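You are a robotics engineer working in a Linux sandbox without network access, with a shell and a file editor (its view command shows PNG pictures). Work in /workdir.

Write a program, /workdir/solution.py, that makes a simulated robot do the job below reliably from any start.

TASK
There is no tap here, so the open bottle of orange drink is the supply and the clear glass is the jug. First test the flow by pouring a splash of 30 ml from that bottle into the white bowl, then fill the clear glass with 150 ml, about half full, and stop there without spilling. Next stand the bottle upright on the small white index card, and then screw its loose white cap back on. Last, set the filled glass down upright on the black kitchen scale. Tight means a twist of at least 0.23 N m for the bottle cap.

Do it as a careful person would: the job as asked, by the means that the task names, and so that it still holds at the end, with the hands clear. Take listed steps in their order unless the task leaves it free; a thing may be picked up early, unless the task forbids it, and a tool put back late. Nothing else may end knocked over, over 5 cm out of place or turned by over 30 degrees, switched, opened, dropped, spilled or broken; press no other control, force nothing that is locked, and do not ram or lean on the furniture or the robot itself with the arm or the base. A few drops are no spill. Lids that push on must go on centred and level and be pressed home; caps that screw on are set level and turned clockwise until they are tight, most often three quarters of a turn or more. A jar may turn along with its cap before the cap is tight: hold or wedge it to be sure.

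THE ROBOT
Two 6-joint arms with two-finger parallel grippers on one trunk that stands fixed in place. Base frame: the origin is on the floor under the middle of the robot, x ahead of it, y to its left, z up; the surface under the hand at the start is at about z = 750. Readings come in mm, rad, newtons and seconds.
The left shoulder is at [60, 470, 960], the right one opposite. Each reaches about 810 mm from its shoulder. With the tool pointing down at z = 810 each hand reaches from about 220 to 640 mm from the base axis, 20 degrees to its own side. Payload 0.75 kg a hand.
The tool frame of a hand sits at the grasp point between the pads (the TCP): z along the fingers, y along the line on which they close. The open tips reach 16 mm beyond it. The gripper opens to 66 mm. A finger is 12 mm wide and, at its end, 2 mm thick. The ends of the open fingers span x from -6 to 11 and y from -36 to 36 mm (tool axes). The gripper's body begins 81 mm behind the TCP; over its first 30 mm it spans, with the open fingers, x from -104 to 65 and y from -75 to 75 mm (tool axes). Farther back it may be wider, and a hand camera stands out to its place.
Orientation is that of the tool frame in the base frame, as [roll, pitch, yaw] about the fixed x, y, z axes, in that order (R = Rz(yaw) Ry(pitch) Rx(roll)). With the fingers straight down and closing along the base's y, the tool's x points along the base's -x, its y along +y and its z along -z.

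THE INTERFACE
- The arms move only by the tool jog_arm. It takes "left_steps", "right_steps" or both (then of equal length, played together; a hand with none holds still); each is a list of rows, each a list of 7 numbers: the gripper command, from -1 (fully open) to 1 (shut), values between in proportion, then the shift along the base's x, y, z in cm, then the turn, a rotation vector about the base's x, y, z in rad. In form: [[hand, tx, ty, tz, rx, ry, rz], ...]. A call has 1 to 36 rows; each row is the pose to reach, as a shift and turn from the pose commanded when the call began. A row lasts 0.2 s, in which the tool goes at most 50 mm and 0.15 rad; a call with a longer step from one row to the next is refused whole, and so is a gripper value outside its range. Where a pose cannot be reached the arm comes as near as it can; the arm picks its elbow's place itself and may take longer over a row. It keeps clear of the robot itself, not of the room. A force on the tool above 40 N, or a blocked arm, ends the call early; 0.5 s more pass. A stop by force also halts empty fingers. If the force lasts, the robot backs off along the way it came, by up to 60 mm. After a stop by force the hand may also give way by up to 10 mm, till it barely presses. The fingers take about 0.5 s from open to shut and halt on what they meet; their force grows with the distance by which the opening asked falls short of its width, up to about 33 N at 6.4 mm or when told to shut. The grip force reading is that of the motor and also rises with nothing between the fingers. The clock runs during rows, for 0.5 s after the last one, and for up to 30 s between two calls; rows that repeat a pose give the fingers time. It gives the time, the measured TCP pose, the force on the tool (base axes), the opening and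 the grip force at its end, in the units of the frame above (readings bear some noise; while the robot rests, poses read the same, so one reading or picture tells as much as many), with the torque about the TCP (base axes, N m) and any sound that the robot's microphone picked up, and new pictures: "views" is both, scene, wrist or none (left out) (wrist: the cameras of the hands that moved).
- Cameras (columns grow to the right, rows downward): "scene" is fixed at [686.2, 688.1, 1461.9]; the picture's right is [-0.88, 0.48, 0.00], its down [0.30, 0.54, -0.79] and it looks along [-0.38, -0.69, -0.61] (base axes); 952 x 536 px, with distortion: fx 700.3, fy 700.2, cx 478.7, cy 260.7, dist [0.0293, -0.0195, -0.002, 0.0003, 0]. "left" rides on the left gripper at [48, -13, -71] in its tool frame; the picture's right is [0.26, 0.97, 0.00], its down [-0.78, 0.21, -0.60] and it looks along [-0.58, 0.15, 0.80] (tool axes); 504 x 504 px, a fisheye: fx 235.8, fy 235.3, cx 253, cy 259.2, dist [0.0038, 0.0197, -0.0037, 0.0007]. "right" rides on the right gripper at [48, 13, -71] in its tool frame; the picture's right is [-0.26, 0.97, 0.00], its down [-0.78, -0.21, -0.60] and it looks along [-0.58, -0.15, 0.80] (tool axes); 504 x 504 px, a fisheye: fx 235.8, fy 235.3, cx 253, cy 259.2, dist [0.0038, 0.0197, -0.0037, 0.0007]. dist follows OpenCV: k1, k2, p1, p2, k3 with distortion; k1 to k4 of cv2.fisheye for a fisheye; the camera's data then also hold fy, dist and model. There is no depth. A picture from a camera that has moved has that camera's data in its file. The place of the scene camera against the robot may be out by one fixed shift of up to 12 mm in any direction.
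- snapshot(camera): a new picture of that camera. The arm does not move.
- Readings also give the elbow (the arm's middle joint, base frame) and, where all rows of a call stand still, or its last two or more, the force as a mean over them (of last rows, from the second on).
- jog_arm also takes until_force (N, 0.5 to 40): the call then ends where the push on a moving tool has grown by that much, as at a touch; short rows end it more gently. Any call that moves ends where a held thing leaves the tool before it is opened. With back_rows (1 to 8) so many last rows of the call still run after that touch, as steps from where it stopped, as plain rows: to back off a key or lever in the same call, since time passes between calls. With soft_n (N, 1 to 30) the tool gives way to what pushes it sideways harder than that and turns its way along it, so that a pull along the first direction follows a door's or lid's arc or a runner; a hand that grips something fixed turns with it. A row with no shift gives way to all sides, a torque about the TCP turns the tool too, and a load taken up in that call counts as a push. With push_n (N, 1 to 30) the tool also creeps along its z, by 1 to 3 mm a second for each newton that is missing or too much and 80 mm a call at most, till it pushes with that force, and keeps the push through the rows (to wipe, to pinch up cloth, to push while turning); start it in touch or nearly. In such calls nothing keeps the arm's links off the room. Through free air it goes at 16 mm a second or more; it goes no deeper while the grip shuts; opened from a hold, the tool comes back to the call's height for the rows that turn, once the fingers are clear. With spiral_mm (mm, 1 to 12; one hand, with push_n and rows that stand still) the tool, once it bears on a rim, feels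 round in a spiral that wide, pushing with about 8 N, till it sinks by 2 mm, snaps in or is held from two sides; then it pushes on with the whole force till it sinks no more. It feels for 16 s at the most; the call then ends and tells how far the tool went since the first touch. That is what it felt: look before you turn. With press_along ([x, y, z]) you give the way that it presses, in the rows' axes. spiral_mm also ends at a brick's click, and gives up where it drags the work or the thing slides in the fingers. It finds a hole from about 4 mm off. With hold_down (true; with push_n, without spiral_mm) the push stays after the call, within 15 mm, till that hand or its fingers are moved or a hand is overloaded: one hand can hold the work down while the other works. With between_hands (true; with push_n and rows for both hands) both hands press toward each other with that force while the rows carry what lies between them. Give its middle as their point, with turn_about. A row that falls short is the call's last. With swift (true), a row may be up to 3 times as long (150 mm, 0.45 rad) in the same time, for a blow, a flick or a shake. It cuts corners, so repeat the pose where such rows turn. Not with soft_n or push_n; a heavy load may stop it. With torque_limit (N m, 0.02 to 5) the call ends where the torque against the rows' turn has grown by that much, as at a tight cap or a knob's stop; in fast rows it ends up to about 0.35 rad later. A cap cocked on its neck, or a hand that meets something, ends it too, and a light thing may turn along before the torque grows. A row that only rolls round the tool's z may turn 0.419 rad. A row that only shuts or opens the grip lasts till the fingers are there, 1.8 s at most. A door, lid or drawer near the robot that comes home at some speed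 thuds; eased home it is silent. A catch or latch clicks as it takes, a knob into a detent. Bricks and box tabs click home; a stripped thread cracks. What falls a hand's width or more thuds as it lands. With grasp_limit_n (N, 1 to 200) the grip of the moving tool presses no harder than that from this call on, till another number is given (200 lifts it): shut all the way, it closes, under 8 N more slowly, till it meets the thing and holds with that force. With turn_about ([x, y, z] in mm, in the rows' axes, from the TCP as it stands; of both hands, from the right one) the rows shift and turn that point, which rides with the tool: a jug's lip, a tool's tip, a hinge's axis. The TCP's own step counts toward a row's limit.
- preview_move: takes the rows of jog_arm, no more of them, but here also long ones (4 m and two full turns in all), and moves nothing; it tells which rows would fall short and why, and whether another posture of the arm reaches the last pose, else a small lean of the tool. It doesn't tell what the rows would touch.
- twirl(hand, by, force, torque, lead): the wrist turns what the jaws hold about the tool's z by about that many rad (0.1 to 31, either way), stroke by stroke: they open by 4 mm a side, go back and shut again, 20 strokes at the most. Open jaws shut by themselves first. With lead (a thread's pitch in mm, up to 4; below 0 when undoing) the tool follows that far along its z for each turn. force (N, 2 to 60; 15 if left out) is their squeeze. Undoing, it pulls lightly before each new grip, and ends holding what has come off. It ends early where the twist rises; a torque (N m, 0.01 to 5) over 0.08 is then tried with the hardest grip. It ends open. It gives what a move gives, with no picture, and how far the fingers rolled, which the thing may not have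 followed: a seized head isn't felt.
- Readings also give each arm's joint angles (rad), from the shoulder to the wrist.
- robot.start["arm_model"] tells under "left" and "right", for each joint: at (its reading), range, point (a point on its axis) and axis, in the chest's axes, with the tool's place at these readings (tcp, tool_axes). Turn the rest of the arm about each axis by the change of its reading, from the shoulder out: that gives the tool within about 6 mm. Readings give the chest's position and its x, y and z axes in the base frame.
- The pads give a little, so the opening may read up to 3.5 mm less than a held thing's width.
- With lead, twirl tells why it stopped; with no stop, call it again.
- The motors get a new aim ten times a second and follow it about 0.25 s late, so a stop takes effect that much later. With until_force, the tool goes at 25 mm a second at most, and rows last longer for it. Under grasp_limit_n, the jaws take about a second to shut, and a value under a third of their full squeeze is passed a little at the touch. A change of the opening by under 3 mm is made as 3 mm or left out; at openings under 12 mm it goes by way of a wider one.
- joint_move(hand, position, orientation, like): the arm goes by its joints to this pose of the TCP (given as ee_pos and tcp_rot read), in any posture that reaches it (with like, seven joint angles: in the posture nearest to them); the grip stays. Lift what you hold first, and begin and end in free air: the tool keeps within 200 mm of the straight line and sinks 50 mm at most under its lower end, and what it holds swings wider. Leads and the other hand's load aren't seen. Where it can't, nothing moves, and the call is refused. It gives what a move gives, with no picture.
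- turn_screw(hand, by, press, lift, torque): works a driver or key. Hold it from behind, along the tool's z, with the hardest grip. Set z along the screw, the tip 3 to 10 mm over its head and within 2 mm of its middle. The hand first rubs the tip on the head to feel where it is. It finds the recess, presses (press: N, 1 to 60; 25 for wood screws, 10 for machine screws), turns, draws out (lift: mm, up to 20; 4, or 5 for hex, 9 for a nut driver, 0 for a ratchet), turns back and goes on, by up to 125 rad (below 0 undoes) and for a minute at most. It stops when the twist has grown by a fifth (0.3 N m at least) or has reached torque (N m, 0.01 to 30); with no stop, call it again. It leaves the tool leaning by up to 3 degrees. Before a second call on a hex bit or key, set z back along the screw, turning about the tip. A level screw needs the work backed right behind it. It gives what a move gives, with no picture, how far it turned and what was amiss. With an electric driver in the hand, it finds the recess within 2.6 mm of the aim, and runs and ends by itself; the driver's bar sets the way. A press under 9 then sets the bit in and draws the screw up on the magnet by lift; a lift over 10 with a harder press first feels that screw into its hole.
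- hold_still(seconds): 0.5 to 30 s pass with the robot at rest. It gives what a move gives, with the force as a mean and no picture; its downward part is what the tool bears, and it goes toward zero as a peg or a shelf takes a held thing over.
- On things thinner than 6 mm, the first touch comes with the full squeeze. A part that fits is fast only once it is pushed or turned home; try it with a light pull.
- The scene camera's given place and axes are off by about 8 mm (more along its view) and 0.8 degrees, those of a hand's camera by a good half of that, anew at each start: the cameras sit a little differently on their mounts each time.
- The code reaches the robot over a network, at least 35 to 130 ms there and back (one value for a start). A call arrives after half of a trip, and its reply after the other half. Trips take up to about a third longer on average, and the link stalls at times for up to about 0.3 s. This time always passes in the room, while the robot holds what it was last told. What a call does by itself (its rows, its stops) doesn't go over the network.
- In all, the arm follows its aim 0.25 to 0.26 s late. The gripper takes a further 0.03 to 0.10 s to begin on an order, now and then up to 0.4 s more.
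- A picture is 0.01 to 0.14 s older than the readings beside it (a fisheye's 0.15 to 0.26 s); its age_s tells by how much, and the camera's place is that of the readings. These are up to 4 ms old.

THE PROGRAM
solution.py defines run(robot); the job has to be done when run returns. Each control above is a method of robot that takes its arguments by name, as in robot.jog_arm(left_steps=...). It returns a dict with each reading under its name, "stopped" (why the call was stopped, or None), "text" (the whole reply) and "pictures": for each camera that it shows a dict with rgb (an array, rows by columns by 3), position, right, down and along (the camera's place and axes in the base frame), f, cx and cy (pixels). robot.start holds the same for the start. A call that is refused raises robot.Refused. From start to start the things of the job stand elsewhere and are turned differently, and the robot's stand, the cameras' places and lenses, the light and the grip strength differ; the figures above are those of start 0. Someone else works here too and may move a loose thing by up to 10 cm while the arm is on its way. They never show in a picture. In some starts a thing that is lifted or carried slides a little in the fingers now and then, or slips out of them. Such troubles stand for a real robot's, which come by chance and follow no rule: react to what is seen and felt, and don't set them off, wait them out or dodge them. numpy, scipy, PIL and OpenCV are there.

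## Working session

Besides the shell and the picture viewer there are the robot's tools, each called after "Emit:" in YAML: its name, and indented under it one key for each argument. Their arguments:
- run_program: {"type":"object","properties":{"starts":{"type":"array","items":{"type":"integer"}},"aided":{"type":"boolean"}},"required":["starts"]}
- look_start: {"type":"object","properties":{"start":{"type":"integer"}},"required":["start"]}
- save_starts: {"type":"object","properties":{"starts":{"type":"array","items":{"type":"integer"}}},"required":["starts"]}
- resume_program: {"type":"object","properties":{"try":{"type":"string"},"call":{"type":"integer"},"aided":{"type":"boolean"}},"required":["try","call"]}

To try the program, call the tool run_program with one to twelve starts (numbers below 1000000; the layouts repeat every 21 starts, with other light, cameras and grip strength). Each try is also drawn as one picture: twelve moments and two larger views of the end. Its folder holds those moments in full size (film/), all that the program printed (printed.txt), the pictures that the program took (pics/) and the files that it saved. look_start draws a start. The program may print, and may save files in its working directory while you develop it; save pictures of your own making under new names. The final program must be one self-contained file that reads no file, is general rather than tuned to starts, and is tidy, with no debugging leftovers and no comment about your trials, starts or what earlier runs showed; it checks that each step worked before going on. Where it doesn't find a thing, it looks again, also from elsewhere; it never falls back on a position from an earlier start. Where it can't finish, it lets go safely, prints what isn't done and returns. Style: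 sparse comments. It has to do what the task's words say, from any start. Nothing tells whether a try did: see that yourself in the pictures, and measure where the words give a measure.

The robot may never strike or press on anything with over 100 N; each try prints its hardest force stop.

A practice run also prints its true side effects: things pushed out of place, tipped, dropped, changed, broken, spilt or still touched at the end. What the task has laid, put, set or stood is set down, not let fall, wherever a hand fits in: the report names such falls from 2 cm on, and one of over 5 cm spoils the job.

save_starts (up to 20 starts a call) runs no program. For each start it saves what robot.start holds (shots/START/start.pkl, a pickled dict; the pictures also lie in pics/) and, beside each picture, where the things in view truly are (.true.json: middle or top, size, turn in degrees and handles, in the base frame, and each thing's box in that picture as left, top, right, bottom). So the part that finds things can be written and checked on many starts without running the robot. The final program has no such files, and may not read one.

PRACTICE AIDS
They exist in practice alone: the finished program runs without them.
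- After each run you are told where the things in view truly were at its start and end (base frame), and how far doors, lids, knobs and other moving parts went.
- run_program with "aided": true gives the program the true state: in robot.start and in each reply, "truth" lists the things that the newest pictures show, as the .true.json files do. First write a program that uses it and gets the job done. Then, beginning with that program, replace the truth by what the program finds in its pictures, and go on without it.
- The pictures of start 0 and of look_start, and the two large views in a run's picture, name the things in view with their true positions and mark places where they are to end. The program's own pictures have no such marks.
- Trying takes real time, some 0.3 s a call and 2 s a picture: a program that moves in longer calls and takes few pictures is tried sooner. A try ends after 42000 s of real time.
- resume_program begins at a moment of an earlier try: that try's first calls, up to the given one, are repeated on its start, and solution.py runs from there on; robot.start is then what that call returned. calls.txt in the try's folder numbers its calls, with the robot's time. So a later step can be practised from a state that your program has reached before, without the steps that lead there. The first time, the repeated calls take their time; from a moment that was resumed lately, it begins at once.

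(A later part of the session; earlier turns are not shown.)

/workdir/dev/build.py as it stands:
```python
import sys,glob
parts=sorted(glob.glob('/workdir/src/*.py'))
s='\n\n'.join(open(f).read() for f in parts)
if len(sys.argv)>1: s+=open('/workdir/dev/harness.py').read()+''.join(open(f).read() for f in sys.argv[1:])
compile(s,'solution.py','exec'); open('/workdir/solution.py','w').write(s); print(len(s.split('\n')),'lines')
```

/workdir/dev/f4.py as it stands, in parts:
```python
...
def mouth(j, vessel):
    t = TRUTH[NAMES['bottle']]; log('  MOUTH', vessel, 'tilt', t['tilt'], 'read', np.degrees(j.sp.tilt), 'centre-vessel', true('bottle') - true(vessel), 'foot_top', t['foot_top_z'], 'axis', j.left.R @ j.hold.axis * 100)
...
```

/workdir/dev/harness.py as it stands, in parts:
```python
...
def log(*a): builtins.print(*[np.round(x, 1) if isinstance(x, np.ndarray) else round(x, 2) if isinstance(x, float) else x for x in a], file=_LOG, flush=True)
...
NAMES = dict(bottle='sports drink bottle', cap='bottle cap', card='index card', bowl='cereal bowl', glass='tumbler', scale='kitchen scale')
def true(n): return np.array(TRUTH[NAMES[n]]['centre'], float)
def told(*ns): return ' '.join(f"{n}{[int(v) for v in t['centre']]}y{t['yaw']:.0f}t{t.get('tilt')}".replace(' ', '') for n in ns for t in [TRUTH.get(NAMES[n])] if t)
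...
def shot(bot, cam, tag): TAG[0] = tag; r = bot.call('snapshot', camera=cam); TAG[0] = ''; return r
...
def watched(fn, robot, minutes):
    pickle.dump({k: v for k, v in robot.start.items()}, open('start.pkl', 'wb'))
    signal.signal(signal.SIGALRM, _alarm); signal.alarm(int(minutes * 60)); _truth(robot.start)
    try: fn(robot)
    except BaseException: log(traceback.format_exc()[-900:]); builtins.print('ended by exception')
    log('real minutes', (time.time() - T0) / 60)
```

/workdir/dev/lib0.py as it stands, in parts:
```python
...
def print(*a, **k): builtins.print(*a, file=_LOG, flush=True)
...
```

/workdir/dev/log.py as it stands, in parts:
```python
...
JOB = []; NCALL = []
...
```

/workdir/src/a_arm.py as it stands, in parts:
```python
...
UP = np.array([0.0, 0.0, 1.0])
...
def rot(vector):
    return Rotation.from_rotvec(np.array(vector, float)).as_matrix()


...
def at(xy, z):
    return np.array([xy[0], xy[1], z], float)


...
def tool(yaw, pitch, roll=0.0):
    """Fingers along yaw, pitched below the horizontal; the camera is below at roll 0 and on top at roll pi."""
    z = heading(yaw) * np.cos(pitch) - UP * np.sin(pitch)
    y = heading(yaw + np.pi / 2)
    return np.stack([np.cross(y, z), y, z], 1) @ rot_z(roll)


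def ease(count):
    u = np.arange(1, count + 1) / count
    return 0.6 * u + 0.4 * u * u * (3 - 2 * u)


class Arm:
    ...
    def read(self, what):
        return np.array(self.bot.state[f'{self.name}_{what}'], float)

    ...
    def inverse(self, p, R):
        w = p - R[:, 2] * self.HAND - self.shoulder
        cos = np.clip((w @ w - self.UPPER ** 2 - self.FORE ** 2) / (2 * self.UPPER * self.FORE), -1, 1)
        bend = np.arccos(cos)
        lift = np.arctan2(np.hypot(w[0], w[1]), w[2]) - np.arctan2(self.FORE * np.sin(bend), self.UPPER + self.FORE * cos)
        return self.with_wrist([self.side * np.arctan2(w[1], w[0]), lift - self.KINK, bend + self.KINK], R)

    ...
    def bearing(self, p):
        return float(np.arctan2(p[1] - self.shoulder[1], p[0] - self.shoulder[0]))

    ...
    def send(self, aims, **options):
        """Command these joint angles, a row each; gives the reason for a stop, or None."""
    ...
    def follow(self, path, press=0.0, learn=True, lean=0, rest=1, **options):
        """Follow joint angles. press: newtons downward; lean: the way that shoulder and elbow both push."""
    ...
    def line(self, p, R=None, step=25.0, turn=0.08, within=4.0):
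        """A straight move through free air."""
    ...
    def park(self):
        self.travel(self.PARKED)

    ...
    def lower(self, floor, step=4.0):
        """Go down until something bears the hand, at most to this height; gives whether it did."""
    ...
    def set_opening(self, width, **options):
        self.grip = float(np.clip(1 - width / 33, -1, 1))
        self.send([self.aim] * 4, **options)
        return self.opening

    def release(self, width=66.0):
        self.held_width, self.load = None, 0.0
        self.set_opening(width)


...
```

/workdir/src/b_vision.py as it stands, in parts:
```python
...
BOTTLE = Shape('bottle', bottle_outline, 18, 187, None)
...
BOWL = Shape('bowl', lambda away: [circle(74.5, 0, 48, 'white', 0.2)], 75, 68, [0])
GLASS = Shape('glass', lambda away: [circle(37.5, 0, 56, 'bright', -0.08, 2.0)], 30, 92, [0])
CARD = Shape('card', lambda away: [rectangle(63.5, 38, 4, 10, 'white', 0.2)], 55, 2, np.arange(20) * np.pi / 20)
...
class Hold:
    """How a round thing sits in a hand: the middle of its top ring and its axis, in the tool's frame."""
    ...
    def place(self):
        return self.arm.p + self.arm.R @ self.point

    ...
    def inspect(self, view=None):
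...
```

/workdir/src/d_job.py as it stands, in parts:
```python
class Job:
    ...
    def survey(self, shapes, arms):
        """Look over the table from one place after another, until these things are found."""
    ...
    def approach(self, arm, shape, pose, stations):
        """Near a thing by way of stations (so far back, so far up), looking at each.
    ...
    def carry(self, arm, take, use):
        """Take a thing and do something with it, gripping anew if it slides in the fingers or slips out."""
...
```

```bash
cd /workdir
cat > dev/f9.py <<'EOF'
# least grip that holds the tilted bottle, for several grasps (right hand, foot just above the table)
import random
def go(robot):
    j = Job(robot); JOB[:] = [j]; arm = j.right
    j.survey([BOTTLE, BOWL, GLASS], [j.left, j.right]); j.left.park()
    j.survey([CARD], [j.right, j.left]); j.place['card'] = np.array([440., -230, 752]); j.spot_on_card = lambda: j.place['card']
    j.carry(arm, j.take_bottle, j.onto_card)
    V = [(9, .06), (5, .06), (1, .06), (-4, .06), (12, .06), (5, .4), (-12, .06), (-22, .06)]; random.seed(int(robot.start['left_ee_pos'][1] * 10)); head = V[:6]; random.shuffle(head)
    for depth, pitch in head + V[6:]:
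        TAG[0] = 'grasp'
        rise = 1.5 + .3 * (9 - depth) if pitch < .1 else 1.5
        def pose(place):
            R = tool(arm.bearing(place) - .6, pitch, np.pi); return UP * rise - 9 * R[:, 2] * np.cos(pitch), R
        p, R, up = j.approach(arm, BOTTLE, pose, [(100, 80), (45, 5), (0, 0)])
        p = p + (9 - depth) * at(R[:, 2], 0)
        arm.line(p, R, step=6, within=1.5); arm.set_opening(0, grasp_limit_n=200); g0 = arm.opening
        hold = j.hold = Hold(j.eyes[arm], BOTTLE, j.place['bottle'], up); arm.load = 4.4; origin = arm.p, arm.R
        arm.line(arm.p + UP * 25, step=6); hold.inspect(); R0 = arm.R; mouth = hold.place + 17 * UP; ahead = at(R0[:, 2], 0); ahead /= np.linalg.norm(ahead)
        log('GRASP', depth, pitch, 'g', g0, arm.opening, 'N', float(arm.read('grip_force')), 'point', hold.point, told('bottle')); shot(arm.bot, 'right', 'seat')
        z0 = mouth[2] - (true('bottle')[2] + 102)
        def q(t, gap):
            Rt = rot(-ahead * t) @ R0
            return arm.inverse(at(mouth, z0 + 750 + gap + 204 * np.cos(t) + 35.5 * np.sin(t)) - Rt @ (hold.point + 17 * hold.axis), Rt)
        TAG[0] = 'tilt'; arm.follow([q(1.1 * u, 25) for u in ease(22)])
        def state():
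            t = TRUTH[NAMES['bottle']]; a = np.radians(t['tilt']); return t['tilt'], t['centre'][2] - 102 * np.cos(a) - 35.5 * np.sin(a) - 750
        shot(arm.bot, 'scene', 'tilted'); t0, foot = state(); g1 = arm.opening; out = []
        for n in range(int(arm.read('grip_force')), 7, -1):
            if n > 24 and n % 3: continue
            arm.send([arm.aim] * 2, grasp_limit_n=n); shot(arm.bot, 'scene', 'limit') if 0 else None
            t, f = state(); out.append(f"{n}:{float(arm.read('grip_force')):.0f}/{arm.opening}/{t - t0}")
            if t0 - t >= 4 or abs(arm.opening - g1) > .9: break
        arm.send([arm.aim] * 2, grasp_limit_n=200)
        log('CRIT', depth, pitch, 'point', hold.point, 'tilt', t0, 'foot', foot, 'g', g1, 'N', n, *out[-6:])
        TAG[0] = 'back'; lag = np.radians(t0 - state()[0])
        arm.follow([q(1.1 - (1.1 - lag) * u, 25) for u in ease(22)])
        if arm.opening < 20: log('LOST', told('bottle'))
        else: arm.lower(origin[0][2] - 25)
        arm.release(50); arm.set_opening(66); arm.line(arm.p - ahead * 70 + UP * 30)
        log('AFTER', told('bottle'))
        if TRUTH[NAMES['bottle']]['tilt'] > 20: return
        j.place['bottle'] = true('bottle') + UP * 85
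def run(robot): watched(go, robot, 25)
EOF
python3 dev/build.py dev/log.py dev/f9.py && cd tmp && python3 ../dev/fake.py 0 8 | cut -c1-200 | head -12; grep -a "CRIT\|GRASP" log.txt | cut -c1-150 | head -5
```

```text
1746 lines
EXC UnboundLocalError("cannot access local variable 'n' where it is not associated with a valu ['<module>', 'go', 'go']
0 78 turn 0.00
EXC UnboundLocalError("cannot access local variable 'n' where it is not associated with a valu ['<module>', 'go', 'go']
8 73 turn 0.00
GRASP 5 0.06 g 34.8 34.8 N 0.0 point [-2.8 -0.   5.2] bottle[443,-232,879]y-11t0
GRASP 12 0.06 g 34.8 34.8 N 0.1 point [-1.2 -0.3 12.9] bottle[443,-232,879]y1t0
```

```bash
cd /workdir && sed -i "s/range(int(arm.read('grip_force')), 7, -1)/range(max(int(arm.read('grip_force')), 12), 7, -1)/" dev/f9.py && python3 dev/build.py dev/log.py dev/f9.py && cd tmp && python3 ../dev/fake.py 0 8 45 2>&1 | cut -c1-200 | head -12; grep -a "CRIT" log.txt | cut -c1-150 | head -8
```

```text
1746 lines
[0, 0] wet s 0 0 442 turn 0.00 :-12bo tilt:-12bo back:-13bo
[0, 0] wet s 0 8 437 turn 0.00 back:-13bo tilt:-12bo :-12bo
Traceback (most recent call last):
  File "/workdir/tmp/../dev/fake.py", line 76, in <module>
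    F=Fake(n); TRUTH.clear(); _truth(F.start)
  File "/workdir/tmp/../dev/fake.py", line 15, in __init__
    s.start=pickle.load(open(f'/workdir/shots/{n}/start.pkl','rb')); T=things(n); b=Bot(s); s.arms=dict(left=b.left,right=b.right)
                        ~~~~^^^^^^^^^^^^^^^^^^^^^^^^^^^^^^^^^^^^^^
FileNotFoundError: [Errno 2] No such file or directory: '/workdir/shots/45/start.pkl'
CRIT 5 0.06 point [-2.8 -0.   5.2] tilt 0 foot 2.89 g 34.8 N 8 12:0/34.8/0 11:0/34.8/0 10:0/34.8/0 9:0/34.8/0 8:0/34.8/0
CRIT 1 0.06 point [-4.3 -0.1  1.3] tilt 0 foot 3.64 g 34.8 N 8 12:0/34.8/0 11:0/34.8/0 10:0/34.8/0 9:0/34.8/0 8:0/34.8/0
CRIT 9 0.06 point [-1.1  0.   9. ] tilt 0 foot 4.22 g 34.8 N 8 12:0/34.8/0 11:0/34.8/0 10:0/34.8/0 9:0/34.8/0 8:0/34.8/0
CRIT 5 0.4 point [-2.8 -0.2  5.5] tilt 0 foot 4.94 g 34.8 N 8 12:0/34.8/0 11:0/34.8/0 10:0/34.8/0 9:0/34.8/0 8:0/34.8/0
CRIT 12 0.06 point [-1.1 -0.3 12.8] tilt 0 foot 5.2 g 34.8 N 8 12:0/34.8/0 11:0/34.8/0 10:0/34.8/0 9:0/34.8/0 8:0/34.8/0
CRIT -4 0.06 point [-6.3 -0.3 -3.4] tilt 0 foot 6.16 g 34.8 N 8 12:0/34.8/0 11:0/34.8/0 10:0/34.8/0 9:0/34.8/0 8:0/34.8/0
CRIT -12 0.06 point [-36.6  -1.9  -8.5] tilt 0 foot 0.23 g 0.0 N 8 12:0/0.0/0 11:0/0.0/0 10:0/0.0/0 9:0/0.0/0 8:0/0.0/0
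CRIT -22 0.06 point [-40.7  -2.1 -18.1] tilt 0 foot 0.23 g 0.0 N 8 12:0/0.0/0 11:0/0.0/0 10:0/0.0/0 9:0/0.0/0 8:0/0.0/0
```

Emit:
run_program:
  starts: [0,8,45,1,19,13]
  aided: true

```text
start 0: the program ran to its end; ended at 459 s after 356 calls; force stops 0; side effects: none; picture: runs/025_start0/film.png
truly, at the start (base frame, mm): sports drink bottle middle [488.0, 10.0, 852.0], turned -11.0 degrees; cereal bowl middle [384.0, 306.0, 784.0], turned 13.0 degrees; tumbler middle [500.0, 110.0, 796.0], turned 180.0 degrees; index card middle [471.0, -206.0, 751.0], turned 90.0 degrees; kitchen scale middle [314.0, 36.0, 759.0], turned 92.0 degrees; bottle cap middle [380.0, -90.0, 757.0], turned -90.0 degrees; kitchen scale tare button middle [398.0, 94.0, 769.0], slid to -0.0 (shut 0.0, open 2.0)
truly, at the end (base frame, mm): sports drink bottle middle [529.0, -259.0, 854.0], turned -21.0 degrees; cereal bowl middle [384.0, 306.0, 784.0], turned 13.0 degrees; tumbler middle [500.0, 110.0, 796.0], turned 180.0 degrees; index card middle [471.0, -204.0, 756.0], turned 89.0 degrees; kitchen scale middle [314.0, 36.0, 759.0], turned 92.0 degrees; paracord middle [603.0, -265.0, 753.0]; paracord offcut middle [521.0, -406.0, 752.0]; bottle cap middle [380.0, -90.0, 757.0], turned -90.0 degrees; beaded sleeve middle [675.0, -201.0, 758.0], turned 130.0 degrees; lighter middle [679.0, -197.0, 758.0], turned 130.0 degrees; gas lever middle [698.0, -171.0, 758.0], slid to -0.0 (shut 0.0, open 3.0); spark wheel middle [705.0, -172.0, 758.0], turned to 0.0 degrees (shut 0.0, open 360.0); shaker lid middle [626.0, 286.0, 831.0], turned -52.0 degrees; pepper dial middle [626.0, 286.0, 830.0], turned to 90.0 degrees (shut 0.0, open 90.0); candle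 lid middle [750.0, -350.0, 791.0], turned -90.0 degrees; candle tin middle [750.0, -350.0, 771.0], turned -90.0 degrees
truly, parts that move: kitchen scale tare button slides from 0 (shut) to 2 (open) mm: -0 at the start, -0 to -0 on the way, -0 at the end; pepper dial turns from 0 (shut) to 90 (open) degrees: 90 at the start, 90 to 90 on the way, 90 at the end; salt dial turns from 0 (shut) to 90 (open) degrees: 0 at the start, 0 to 0 on the way, 0 at the end; right sunglasses arm turns from 0 (shut) to 90 (open) degrees: 0 at the start, 0 to 0 on the way, 0 at the end; left sunglasses arm turns from 0 (shut) to 82 (open) degrees: -0 at the start, -0 to -0 on the way, -0 at the end; gas lever slides from 0 (shut) to 3 (open) mm: -0 at the start, -0 to -0 on the way, -0 at the end; spark wheel turns from 0 (shut) to 360 (open) degrees: 0 at the start, 0 to 0 on the way, 0 at the end

start 8: the program ran to its end; ended at 458 s after 348 calls; force stops 0; side effects: none; picture: runs/025_start8/film.png
truly, at the start (base frame, mm): sports drink bottle middle [499.0, -95.0, 852.0], turned 1.0 degrees; cereal bowl middle [391.0, 320.0, 784.0], turned -108.0 degrees; tumbler middle [497.0, 17.0, 796.0], turned 162.0 degrees; index card middle [480.0, -200.0, 751.0], turned -90.0 degrees; kitchen scale middle [333.0, 32.0, 759.0], turned -4.0 degrees; bottle cap middle [380.0, -140.0, 757.0], turned -90.0 degrees; kitchen scale tare button middle [382.0, -58.0, 769.0], slid to -0.0 (shut 0.0, open 2.0); shaker lid middle [627.0, 235.0, 831.0], turned -52.0 degrees; pepper dial middle [626.0, 236.0, 830.0], turned to 90.0 degrees (shut 0.0, open 90.0); paracord middle [580.0, 153.0, 753.0]; shaker lid middle [656.0, 198.0, 831.0], turned -70.0 degrees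; salt dial middle [657.0, 198.0, 830.0], turned to 0.0 degrees (shut 0.0, open 90.0); pepper shaker middle [627.0, 235.0, 791.0], turned -52.0 degrees; salt shaker middle [656.0, 198.0, 791.0], turned -70.0 degrees
truly, at the end (base frame, mm): sports drink bottle middle [428.0, -231.0, 853.0], turned -13.0 degrees; cereal bowl middle [391.0, 320.0, 784.0], turned -108.0 degrees; tumbler middle [497.0, 17.0, 796.0], turned 162.0 degrees; index card middle [483.0, -199.0, 753.0], turned -90.0 degrees; kitchen scale middle [333.0, 32.0, 759.0], turned -4.0 degrees; bottle cap middle [380.0, -140.0, 757.0], turned -90.0 degrees; kitchen scale tare button middle [382.0, -58.0, 769.0], slid to -0.0 (shut 0.0, open 2.0); paracord middle [603.0, -315.0, 753.0]; paracord offcut middle [521.0, -456.0, 752.0]; paracord offcut middle [516.0, 526.0, 752.0]; shaker lid middle [627.0, 235.0, 831.0], turned -52.0 degrees; pepper dial middle [626.0, 236.0, 830.0], turned to 90.0 degrees (shut 0.0, open 90.0); beaded sleeve middle [675.0, -251.0, 758.0], turned 130.0 degrees; lighter middle [679.0, -247.0, 758.0], turned 130.0 degrees; gas lever middle [698.0, -221.0, 758.0], slid to -0.0 (shut 0.0, open 3.0); spark wheel middle [705.0, -222.0, 758.0], turned to 0.0 degrees (shut 0.0, open 360.0)
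truly, parts that move: kitchen scale tare button slides from 0 (shut) to 2 (open) mm: -0 at the start, -0 to -0 on the way, -0 at the end; pepper dial turns from 0 (shut) to 90 (open) degrees: 90 at the start, 90 to 90 on the way, 90 at the end; salt dial turns from 0 (shut) to 90 (open) degrees: 0 at the start, 0 to 0 on the way, 0 at the end; black plunger slides from 0 (shut) to 4 (open) mm: -0 at the start, -0 to -0 on the way, -0 at the end; right sunglasses arm turns from 0 (shut) to 90 (open) degrees: 0 at the start, 0 to 0 on the way, 0 at the end; left sunglasses arm turns from 0 (shut) to 82 (open) degrees: -0 at the start, -0 to -0 on the way, -0 at the end; gas lever slides from 0 (shut) to 3 (open) mm: -0 at the start, -0 to -0 on the way, -0 at the end; spark wheel turns from 0 (shut) to 360 (open) degrees: 0 at the start, 0 to 0 on the way, 0 at the end

start 45: the program ran to its end; ended at 474 s after 355 calls; force stops 0; side effects: none; picture: runs/025_start45/film.png
truly, at the start (base frame, mm): sports drink bottle middle [539.0, 12.0, 852.0], turned -9.0 degrees; cereal bowl middle [369.0, 358.0, 784.0], turned 36.0 degrees; tumbler middle [536.0, 209.0, 796.0], turned -169.0 degrees; index card middle [527.0, -141.0, 751.0], turned 92.0 degrees; kitchen scale middle [365.0, 120.0, 759.0], turned -90.0 degrees; kitchen scale tare button middle [279.0, 65.0, 769.0], slid to -0.0 (shut 0.0, open 2.0); bottle cap middle [430.0, -40.0, 757.0], turned -90.0 degrees; black plunger middle [624.0, -572.0, 756.0], slid to -0.0 (shut 0.0, open 4.0); cord lock middle [635.0, -569.0, 756.0], turned -75.0 degrees
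truly, at the end (base frame, mm): sports drink bottle middle [468.0, -378.0, 852.0], turned -30.0 degrees; cereal bowl middle [369.0, 358.0, 784.0], turned 36.0 degrees; tumbler middle [536.0, 209.0, 796.0], turned -169.0 degrees; index card middle [527.0, -141.0, 751.0], turned 92.0 degrees; kitchen scale middle [365.0, 120.0, 759.0], turned -90.0 degrees; paracord offcut middle [571.0, -356.0, 752.0]; shaker lid middle [677.0, 335.0, 831.0], turned -52.0 degrees; pepper dial middle [676.0, 336.0, 830.0], turned to 90.0 degrees (shut 0.0, open 90.0); paracord middle [653.0, -215.0, 753.0]; black plunger middle [624.0, -572.0, 756.0], slid to -0.0 (shut 0.0, open 4.0); cord lock middle [635.0, -569.0, 756.0], turned -75.0 degrees; shaker lid middle [706.0, 298.0, 831.0], turned -70.0 degrees; bottle cap middle [430.0, -40.0, 757.0], turned -90.0 degrees; salt dial middle [707.0, 298.0, 830.0], turned to 0.0 degrees (shut 0.0, open 90.0); pepper shaker middle [677.0, 335.0, 791.0], turned -52.0 degrees; paracord offcut middle [566.0, 626.0, 752.0]
truly, parts that move: kitchen scale tare button slides from 0 (shut) to 2 (open) mm: -0 at the start, -0 to -0 on the way, -0 at the end; black plunger slides from 0 (shut) to 4 (open) mm: -0 at the start, -0 to -0 on the way, -0 at the end; pepper dial turns from 0 (shut) to 90 (open) degrees: 90 at the start, 90 to 90 on the way, 90 at the end; salt dial turns from 0 (shut) to 90 (open) degrees: 0 at the start, 0 to 0 on the way, 0 at the end; right sunglasses arm turns from 0 (shut) to 90 (open) degrees: 0 at the start, 0 to 0 on the way, 0 at the end; left sunglasses arm turns from 0 (shut) to 82 (open) degrees: -0 at the start, -0 to -0 on the way, -0 at the end

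start 1: the program ran to its end; ended at 459 s after 347 calls; force stops 0; side effects: none; picture: runs/025_start1/film.png
truly, at the start (base frame, mm): sports drink bottle middle [504.0, -92.0, 852.0], turned 81.0 degrees; cereal bowl middle [391.0, 302.0, 784.0], turned -125.0 degrees; tumbler middle [512.0, 10.0, 796.0], turned -7.0 degrees; index card middle [480.0, -200.0, 751.0], turned -90.0 degrees; kitchen scale middle [332.0, 57.0, 759.0], turned -7.0 degrees; bottle cap middle [380.0, -140.0, 757.0], turned -90.0 degrees; kitchen scale tare button middle [377.0, -35.0, 769.0], slid to -0.0 (shut 0.0, open 2.0)
truly, at the end (base frame, mm): sports drink bottle middle [469.0, -324.0, 852.0], turned 68.0 degrees; cereal bowl middle [391.0, 302.0, 784.0], turned -125.0 degrees; tumbler middle [512.0, 10.0, 796.0], turned -7.0 degrees; index card middle [480.0, -200.0, 751.0], turned -90.0 degrees; kitchen scale middle [332.0, 57.0, 759.0], turned -7.0 degrees; bottle cap middle [380.0, -140.0, 757.0], turned -90.0 degrees; paracord offcut middle [521.0, -456.0, 752.0]; paracord middle [603.0, -315.0, 753.0]; kitchen scale tare button middle [377.0, -35.0, 769.0], slid to -0.0 (shut 0.0, open 2.0); beaded sleeve middle [675.0, -251.0, 758.0], turned 130.0 degrees; lighter middle [679.0, -247.0, 758.0], turned 130.0 degrees; paracord offcut middle [516.0, 526.0, 752.0]; shaker lid middle [627.0, 235.0, 831.0], turned -52.0 degrees; pepper dial middle [626.0, 236.0, 830.0], turned to 90.0 degrees (shut 0.0, open 90.0); candle lid middle [750.0, -400.0, 791.0], turned -90.0 degrees; pepper shaker middle [627.0, 235.0, 791.0], turned -52.0 degrees
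truly, parts that move: kitchen scale tare button slides from 0 (shut) to 2 (open) mm: -0 at the start, -0 to -0 on the way, -0 at the end; pepper dial turns from 0 (shut) to 90 (open) degrees: 90 at the start, 90 to 90 on the way, 90 at the end; salt dial turns from 0 (shut) to 90 (open) degrees: 0 at the start, 0 to 0 on the way, 0 at the end; right sunglasses arm turns from 0 (shut) to 90 (open) degrees: 0 at the start, 0 to 0 on the way, 0 at the end; left sunglasses arm turns from 0 (shut) to 82 (open) degrees: -0 at the start, -0 to -0 on the way, -0 at the end

start 19: the program ran to its end; ended at 512 s after 372 calls; force stops 0; side effects: none; picture: runs/025_start19/film.png
truly, at the start (base frame, mm): sports drink bottle middle [491.0, 7.0, 852.0], turned -10.0 degrees; cereal bowl middle [420.0, 397.0, 784.0], turned 93.0 degrees; tumbler middle [499.0, 132.0, 796.0], turned -137.0 degrees; index card middle [480.0, -149.0, 751.0], turned 93.0 degrees; kitchen scale middle [331.0, 129.0, 759.0], turned 0.0 degrees; shaker lid middle [627.0, 335.0, 831.0], turned -52.0 degrees; bottle cap middle [380.0, -40.0, 757.0], turned -90.0 degrees; pepper dial middle [626.0, 336.0, 830.0], turned to 90.0 degrees (shut 0.0, open 90.0); kitchen scale tare button middle [387.0, 43.0, 769.0], slid to -0.0 (shut 0.0, open 2.0); shaker lid middle [656.0, 298.0, 831.0], turned -70.0 degrees; salt dial middle [657.0, 298.0, 830.0], turned to 0.0 degrees (shut 0.0, open 90.0); paracord middle [580.0, 253.0, 753.0]; pepper shaker middle [627.0, 335.0, 791.0], turned -52.0 degrees; salt shaker middle [656.0, 298.0, 791.0], turned -70.0 degrees; left sunglasses arm middle [696.0, 126.0, 773.0], turned to -0.0 degrees (shut 0.0, open 82.0)
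truly, at the end (base frame, mm): sports drink bottle middle [489.0, -275.0, 854.0], turned -17.0 degrees; cereal bowl middle [420.0, 397.0, 784.0], turned 93.0 degrees; tumbler middle [499.0, 132.0, 796.0], turned -137.0 degrees; index card middle [480.0, -149.0, 751.0], turned 93.0 degrees; kitchen scale middle [331.0, 129.0, 759.0], turned 0.0 degrees; paracord offcut middle [522.0, -357.0, 752.0]; paracord middle [603.0, -215.0, 753.0]; bottle cap middle [380.0, -40.0, 757.0], turned -90.0 degrees; shaker lid middle [627.0, 335.0, 831.0], turned -52.0 degrees; pepper dial middle [626.0, 336.0, 830.0], turned to 90.0 degrees (shut 0.0, open 90.0); beaded sleeve middle [675.0, -151.0, 758.0], turned 130.0 degrees; lighter middle [679.0, -147.0, 758.0], turned 130.0 degrees; shaker lid middle [656.0, 298.0, 831.0], turned -70.0 degrees; salt dial middle [657.0, 298.0, 830.0], turned to 0.0 degrees (shut 0.0, open 90.0); pepper shaker middle [627.0, 335.0, 791.0], turned -52.0 degrees; candle lid middle [750.0, -300.0, 791.0], turned -90.0 degrees
truly, parts that move: pepper dial turns from 0 (shut) to 90 (open) degrees: 90 at the start, 90 to 90 on the way, 90 at the end; kitchen scale tare button slides from 0 (shut) to 2 (open) mm: -0 at the start, -0 to -0 on the way, -0 at the end; salt dial turns from 0 (shut) to 90 (open) degrees: 0 at the start, 0 to 0 on the way, 0 at the end; left sunglasses arm turns from 0 (shut) to 82 (open) degrees: -0 at the start, -0 to -0 on the way, -0 at the end; right sunglasses arm turns from 0 (shut) to 90 (open) degrees: 0 at the start, 0 to 0 on the way, 0 at the end; spark wheel turns from 0 (shut) to 360 (open) degrees: 0 at the start, 0 to 0 on the way, 0 at the end

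start 13: the program ran to its end; ended at 441 s after 329 calls; force stops 0; side effects: none; picture: runs/025_start13/film.png
truly, at the start (base frame, mm): sports drink bottle middle [494.0, 0.0, 852.0], turned -2.0 degrees; cereal bowl middle [412.0, 361.0, 784.0], turned 0.0 degrees; tumbler middle [490.0, 126.0, 796.0], turned -88.0 degrees; index card middle [477.0, -167.0, 751.0], turned -92.0 degrees; kitchen scale middle [315.0, 70.0, 759.0], turned -90.0 degrees; kitchen scale tare button middle [229.0, 15.0, 769.0], slid to -0.0 (shut 0.0, open 2.0); bottle cap middle [380.0, -90.0, 757.0], turned -90.0 degrees
truly, at the end (base frame, mm): sports drink bottle middle [479.0, -358.0, 852.0], turned -28.0 degrees; cereal bowl middle [412.0, 361.0, 784.0], turned 0.0 degrees; tumbler middle [490.0, 126.0, 796.0], turned -88.0 degrees; index card middle [477.0, -167.0, 751.0], turned -92.0 degrees; kitchen scale middle [315.0, 70.0, 759.0], turned -90.0 degrees; paracord offcut middle [521.0, -406.0, 752.0]; paracord middle [603.0, -265.0, 753.0]; bottle cap middle [380.0, -90.0, 757.0], turned -90.0 degrees; shaker lid middle [627.0, 285.0, 831.0], turned -52.0 degrees; pepper dial middle [626.0, 286.0, 830.0], turned to 90.0 degrees (shut 0.0, open 90.0); beaded sleeve middle [675.0, -201.0, 758.0], turned 130.0 degrees; lighter middle [679.0, -197.0, 758.0], turned 130.0 degrees; candle lid middle [750.0, -350.0, 791.0], turned -90.0 degrees; paracord offcut middle [516.0, 576.0, 752.0]; shaker lid middle [656.0, 248.0, 831.0], turned -70.0 degrees; salt dial middle [657.0, 248.0, 830.0], turned to 0.0 degrees (shut 0.0, open 90.0)
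truly, parts that move: kitchen scale tare button slides from 0 (shut) to 2 (open) mm: -0 at the start, -0 to -0 on the way, -0 at the end; pepper dial turns from 0 (shut) to 90 (open) degrees: 90 at the start, 90 to 90 on the way, 90 at the end; salt dial turns from 0 (shut) to 90 (open) degrees: 0 at the start, 0 to 0 on the way, 0 at the end; right sunglasses arm turns from 0 (shut) to 90 (open) degrees: 0 at the start, 0 to 0 on the way, 0 at the end; left sunglasses arm turns from 0 (shut) to 82 (open) degrees: -0 at the start, -0 to -0 on the way, -0 at the end; spark wheel turns from 0 (shut) to 360 (open) degrees: 0 at the start, 0 to 0 on the way, 0 at the end; black plunger slides from 0 (shut) to 4 (open) mm: -0 at the start, -0 to -0 on the way, -0 at the end
```

```bash
cd /workdir; for s in 0 8 45 1 19 13; do echo "== $s"; grep -a "GRASP\|CRIT\|LOST" runs/025_start$s/log.txt | python3 -c "
import sys,re
for l in sys.stdin:
    w=l.split()
    if w[0]=='GRASP': h=' '.join(w[1:8])
    elif w[0]=='CRIT': print(h,'|',re.sub(r'\s+',' ',l[l.index('point')+6:].strip()).replace('foot ','f')[:62].rsplit(' ',1)[0],'..',*w[-3:])
    else: print(l.strip())
"; done
```

```text
== 0
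5 0.06 g 35.9 35.1 N 30.5 | [-3.5 0.2 4. ] tilt 58 f13.84 g 35.1 N 13 18:20/35.1/0 .. 15:16/35.1/0 14:17/35.1/0 13:13/36.6/-7
1 0.06 g 36.3 32.6 N 32.3 | [-7.1 0.1 1.3] tilt 61 f23.5 g 32.2 N 18 23:20/32.6/-2 .. 20:21/32.6/-2 19:20/32.6/-2 18:18/34.0/-11
9 0.06 g 36.6 34.8 N 32.7 | [-4.5 -0.3 8.3] tilt 60 f24.26 g 34.8 N 17 22:20/34.8/-1 .. 19:20/34.8/-1 18:20/34.8/-1 17:19/35.5/-4
5 0.4 g 35.9 34.8 N 28.4 | [-4.2 -0.5 4.7] tilt 59 f20.04 g 34.8 N 24 27:29/34.8/0 .. 24 27:29/34.8/0 24:20/35.5/-9
12 0.06 g 35.9 35.5 N 32.8 | [-2.1 0.1 13.8] tilt 60 f21.26 g 35.5 N 17 22:20/35.5/0 .. 19:20/35.5/0 18:20/35.5/0 17:17/37.0/-10
-4 0.06 g 34.0 31.4 N 33.4 | [-8.7 -0.1 -4.3] tilt 56 f9.53 g 31.4 N 17 22:20/31.4/0 .. 19:20/31.4/0 18:20/31.4/0 17:17/32.6/-6
-12 0.06 g 31.8 30.0 N 32.6 | [-12.2 -0.5 -11.8] tilt 56 f11.53 g 30.0 N 17 22:20/30.0/0 .. 19:20/30.0/0 18:20/30.0/0 17:17/31.1/-6
-22 0.06 g 32.2 27.8 N 32.7 | [-14.7 -0.3 -22.6] tilt 59 f20.04 g 27.8 N 17 22:20/27.8/0 .. 19:20/28.1/0 18:20/27.8/0 17:19/28.9/-4
== 8
12 0.06 g 35.6 35.6 N 22.5 | [-2.7 -0.9 11. ] tilt 58 f19.84 g 35.6 N 16 21:22/35.6/0 .. 18:22/35.6/0 17:22/35.6/0 16:14/37.5/-9
5 0.06 g 34.1 33.8 N 20.2 | [-5.4 -0.2 4.5] tilt 55 f12.42 g 34.1 N 16 21:21/34.1/0 .. 18:21/34.1/0 17:21/34.1/0 16:13/35.6/-7
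-4 0.06 g 32.2 31.6 N 20.5 | [-8.4 -0.5 -4.5] tilt 48 f-4.63 g 32.9 N 8 13:13/32.9/0 .. 10:11/32.9/0 9:9/33.2/0 8:8/33.2/0
1 0.06 g 32.5 32.5 N 21.9 | [-6.6 -0.3 1.3] tilt 58 f17.84 g 32.5 N 16 21:21/32.5/0 .. 18:22/32.5/0 17:21/32.5/0 16:13/34.4/-9
5 0.4 g 33.5 33.5 N 21.7 | [-6. -0.2 3.9] tilt 50 f-4.76 g 34.1 N 8 13:14/34.4/1 .. 10:11/34.1/1 9:10/34.1/1 8:9/34.1/1
9 0.06 g 35.6 35.0 N 19.9 | [-4.2 -1. 8.9] tilt 57 f15.67 g 35.3 N 16 20:20/35.3/0 .. 18:20/35.3/0 17:20/35.3/0 16:12/36.6/-8
-12 0.06 g 32.2 29.1 N 21.8 | [-10.8 0.3 -16.5] tilt 55 f8.42 g 30.1 N 16 21:22/29.8/0 .. 18:22/29.8/0 17:22/29.8/0 16:13/31.3/-5
-22 0.06 g 30.1 27.9 N 21.9 | [-12.8 0. -24.4] tilt 55 f11.42 g 28.5 N 16 21:22/28.2/0 .. 18:22/28.2/0 17:22/28.5/0 16:13/29.8/-7
== 45
5 0.06 g 34.6 34.6 N 22.8 | [-4. -0.2 4.6] tilt 59 f20.04 g 34.6 N 17 22:23/34.6/0 .. 19:23/34.6/0 18:23/34.6/0 17:13/36.0/-9
LOST bottle[434,-304,852]y-22t0
5 0.4 g 35.3 34.6 N 23.7 | [-4.4 -0.1 5. ] tilt 51 f-3.78 g 34.6 N 8 13:14/35.0/0 .. 10:12/35.0/0 9:9/35.0/0 8:10/35.0/0
12 0.06 g 35.0 35.0 N 22.7 | [-2.3 -0.9 13. ] tilt 0 f0.0 g 0.0 N 8 13:18/0.0/0 .. 10:17/0.0/0 9:17/0.0/0 8:17/0.0/0
LOST bottle[440,-329,852]y-27t0
9 0.06 g 35.7 34.6 N 19.9 | [-3.6 -0.3 8.5] tilt 0 f0.0 g 0.0 N 8 13:18/0.0/0 12:18/0.0/0 .. 10:18/0.0/0 9:18/0.0/0 8:18/0.0/0
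LOST bottle[432,-361,852]y-28t0
-4 0.06 g 31.5 31.5 N 22.9 | [-8.6 -0.4 -4.1] tilt 59 f21.04 g 31.5 N 20 22:23/31.5/0 .. 22:23/31.5/0 21:23/31.5/0 20:23/32.9/-10
1 0.06 g 33.6 32.5 N 23.2 | [-6.4 -0.4 0.7] tilt 59 f18.04 g 32.5 N 17 22:23/32.5/0 .. 19:23/32.5/0 18:24/32.5/0 17:14/34.3/-9
-12 0.06 g 31.5 30.1 N 18.5 | [-10.1 -0.1 -12.8] tilt 50 f-3.76 g 31.8 N 8 13:14/31.8/-1 .. 10:12/31.8/-1 9:10/31.8/-1 8:9/31.8/-1
-22 0.06 g 28.3 28.0 N 21.7 | [-14.6 -0.5 -21. ] tilt 56 f11.53 g 28.3 N 17 22:23/28.3/0 .. 19:23/28.3/0 18:23/28.3/0 17:14/30.1/-7
== 1
9 0.06 g 34.8 34.8 N 23.8 | [-3.1 -0. 7.4] tilt 59 f20.04 g 34.8 N 17 22:24/34.8/0 .. 19:24/34.8/0 18:24/34.8/0 17:16/36.8/-9
5 0.4 g 35.4 34.6 N 20.2 | [-2.9 0.2 3.6] tilt 54 f6.33 g 35.2 N 17 21:22/35.2/0 .. 19:22/35.2/0 18:22/35.2/0 17:15/35.6/-4
12 0.06 g 35.2 35.2 N 24.2 | [-3.4 -0.4 13.9] tilt 59 f19.04 g 35.0 N 17 22:24/35.0/0 .. 19:23/35.0/0 18:24/35.0/0 17:14/36.8/-9
1 0.06 g 34.8 32.2 N 23.7 | [-7.8 0. 0.3] tilt 58 f14.84 g 32.2 N 17 22:24/32.2/0 .. 19:24/32.2/0 18:24/32.2/0 17:14/33.6/-7
5 0.06 g 35.2 33.6 N 23.8 | [-4.6 -0.2 3.6] tilt 57 f10.67 g 33.8 N 17 22:24/33.8/0 .. 19:24/33.8/0 18:24/33.8/0 17:15/35.2/-6
-4 0.06 g 32.8 31.6 N 20.9 | [-9.4 -0.2 -4.2] tilt 52 f0.23 g 32.0 N 8 13:12/32.8/-2 .. 10:10/32.8/-2 9:9/32.8/-2 8:9/32.8/-2
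-12 0.06 g 30.4 29.8 N 22.2 | [-11.1 0. -12.4] tilt 58 f15.84 g 29.8 N 17 22:23/29.8/0 .. 19:22/29.8/0 18:23/29.8/0 17:15/31.6/-9
-22 0.06 g 28.2 27.6 N 24.2 | [-14.5 -0.3 -23.3] tilt 58 f17.84 g 27.6 N 17 22:24/27.6/0 .. 19:24/27.6/0 18:24/27.6/0 17:15/29.6/-9
== 19
-4 0.06 g 33.6 31.6 N 32.7 | [-8. -0.2 -4.7] tilt 58 f17.84 g 31.2 N 17 22:20/31.6/-2 .. 19:20/31.6/-2 18:21/31.6/-2 17:17/32.8/-9
5 0.06 g 34.8 34.8 N 32.8 | [-3.5 0.2 5. ] tilt 59 f19.04 g 34.8 N 14 19:20/34.8/-1 .. 16:17/34.8/-1 15:17/34.8/-1 14:15/36.8/-9
12 0.06 g 37.6 34.8 N 32.7 | [-4.1 -0.6 11.8] tilt 59 f20.04 g 34.8 N 13 18:20/34.8/-1 .. 15:17/34.8/-1 14:17/34.8/-1 13:13/36.8/-9
5 0.4 g 35.2 34.6 N 33.3 | [-1.8 0.3 3.5] tilt 59 f21.04 g 34.6 N 24 33:33/34.6/0 .. 30:33/34.6/0 27:33/34.6/0 24:22/35.2/-4
1 0.06 g 35.2 32.4 N 33.1 | [-7.1 -0.9 1.7] tilt 59 f19.04 g 32.4 N 17 22:20/32.4/0 .. 19:20/32.4/0 18:20/32.4/0 17:17/34.2/-9
9 0.06 g 37.2 34.8 N 32.9 | [-4.3 -0.7 10.2] tilt 59 f20.04 g 34.8 N 15 20:20/34.8/0 .. 17:18/35.4/-2 16:18/35.4/-2 15:17/37.0/-9
-12 0.06 g 33.6 29.6 N 32.8 | [-11.5 -0.3 -13.8] tilt 59 f20.04 g 29.6 N 18 23:21/29.8/-2 .. 20:21/29.8/-2 19:21/29.8/-2 18:17/31.4/-9
-22 0.06 g 31.6 27.8 N 33.1 | [-14.7 -0.1 -21.9] tilt 59 f21.04 g 27.8 N 17 22:20/27.8/0 .. 19:20/27.8/0 18:20/27.8/0 17:19/29.8/-10
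== 13
9 0.06 g 37.0 34.7 N 32.0 | [-4.1 -0.3 8.7] tilt 57 f15.67 g 34.7 N 17 22:20/35.0/-1 .. 19:20/35.0/-1 18:21/35.0/-1 17:18/35.6/-4
12 0.06 g 35.2 35.2 N 31.0 | [-2.1 -0.6 13.2] tilt 59 f21.04 g 35.2 N 17 22:20/35.2/-1 .. 19:20/35.2/-1 18:20/35.2/-1 17:18/37.3/-10
5 0.4 g 35.0 34.5 N 29.6 | [-2.4 0.5 2.4] tilt 58 f17.84 g 34.5 N 23 27:30/34.5/0 .. 27:30/34.5/0 24:30/34.5/0 23:19/35.4/-9
1 0.06 g 33.6 32.2 N 27.5 | [-6.2 -1. -0.8] tilt 59 f23.04 g 32.2 N 23 27:27/32.2/0 .. 27:27/32.2/0 24:27/32.2/0 23:19/34.0/-11
5 0.06 g 35.0 35.0 N 32.1 | [-3.6 -0.5 3.7] tilt 59 f21.04 g 33.6 N 18 23:21/34.3/-2 .. 20:22/34.3/-2 19:22/34.3/-2 18:19/35.4/-9
-4 0.06 g 32.9 32.0 N 27.9 | [-8.8 -0.1 -2.6] tilt 59 f20.04 g 32.0 N 23 27:28/32.0/0 .. 27:28/32.0/0 24:28/32.0/0 23:20/33.1/-10
-12 0.06 g 31.1 29.9 N 32.0 | [-11.3 -0.1 -13.1] tilt 58 f15.84 g 29.9 N 23 30:32/29.9/0 .. 27:32/29.9/0 24:32/29.9/0 23:21/31.5/-8
-22 0.06 g 29.2 27.8 N 31.9 | [-14.6 -0.2 -22.7] tilt 58 f17.84 g 27.8 N 23 30:32/27.8/0 .. 27:32/27.8/0 24:32/27.8/0 23:22/29.4/-9
```

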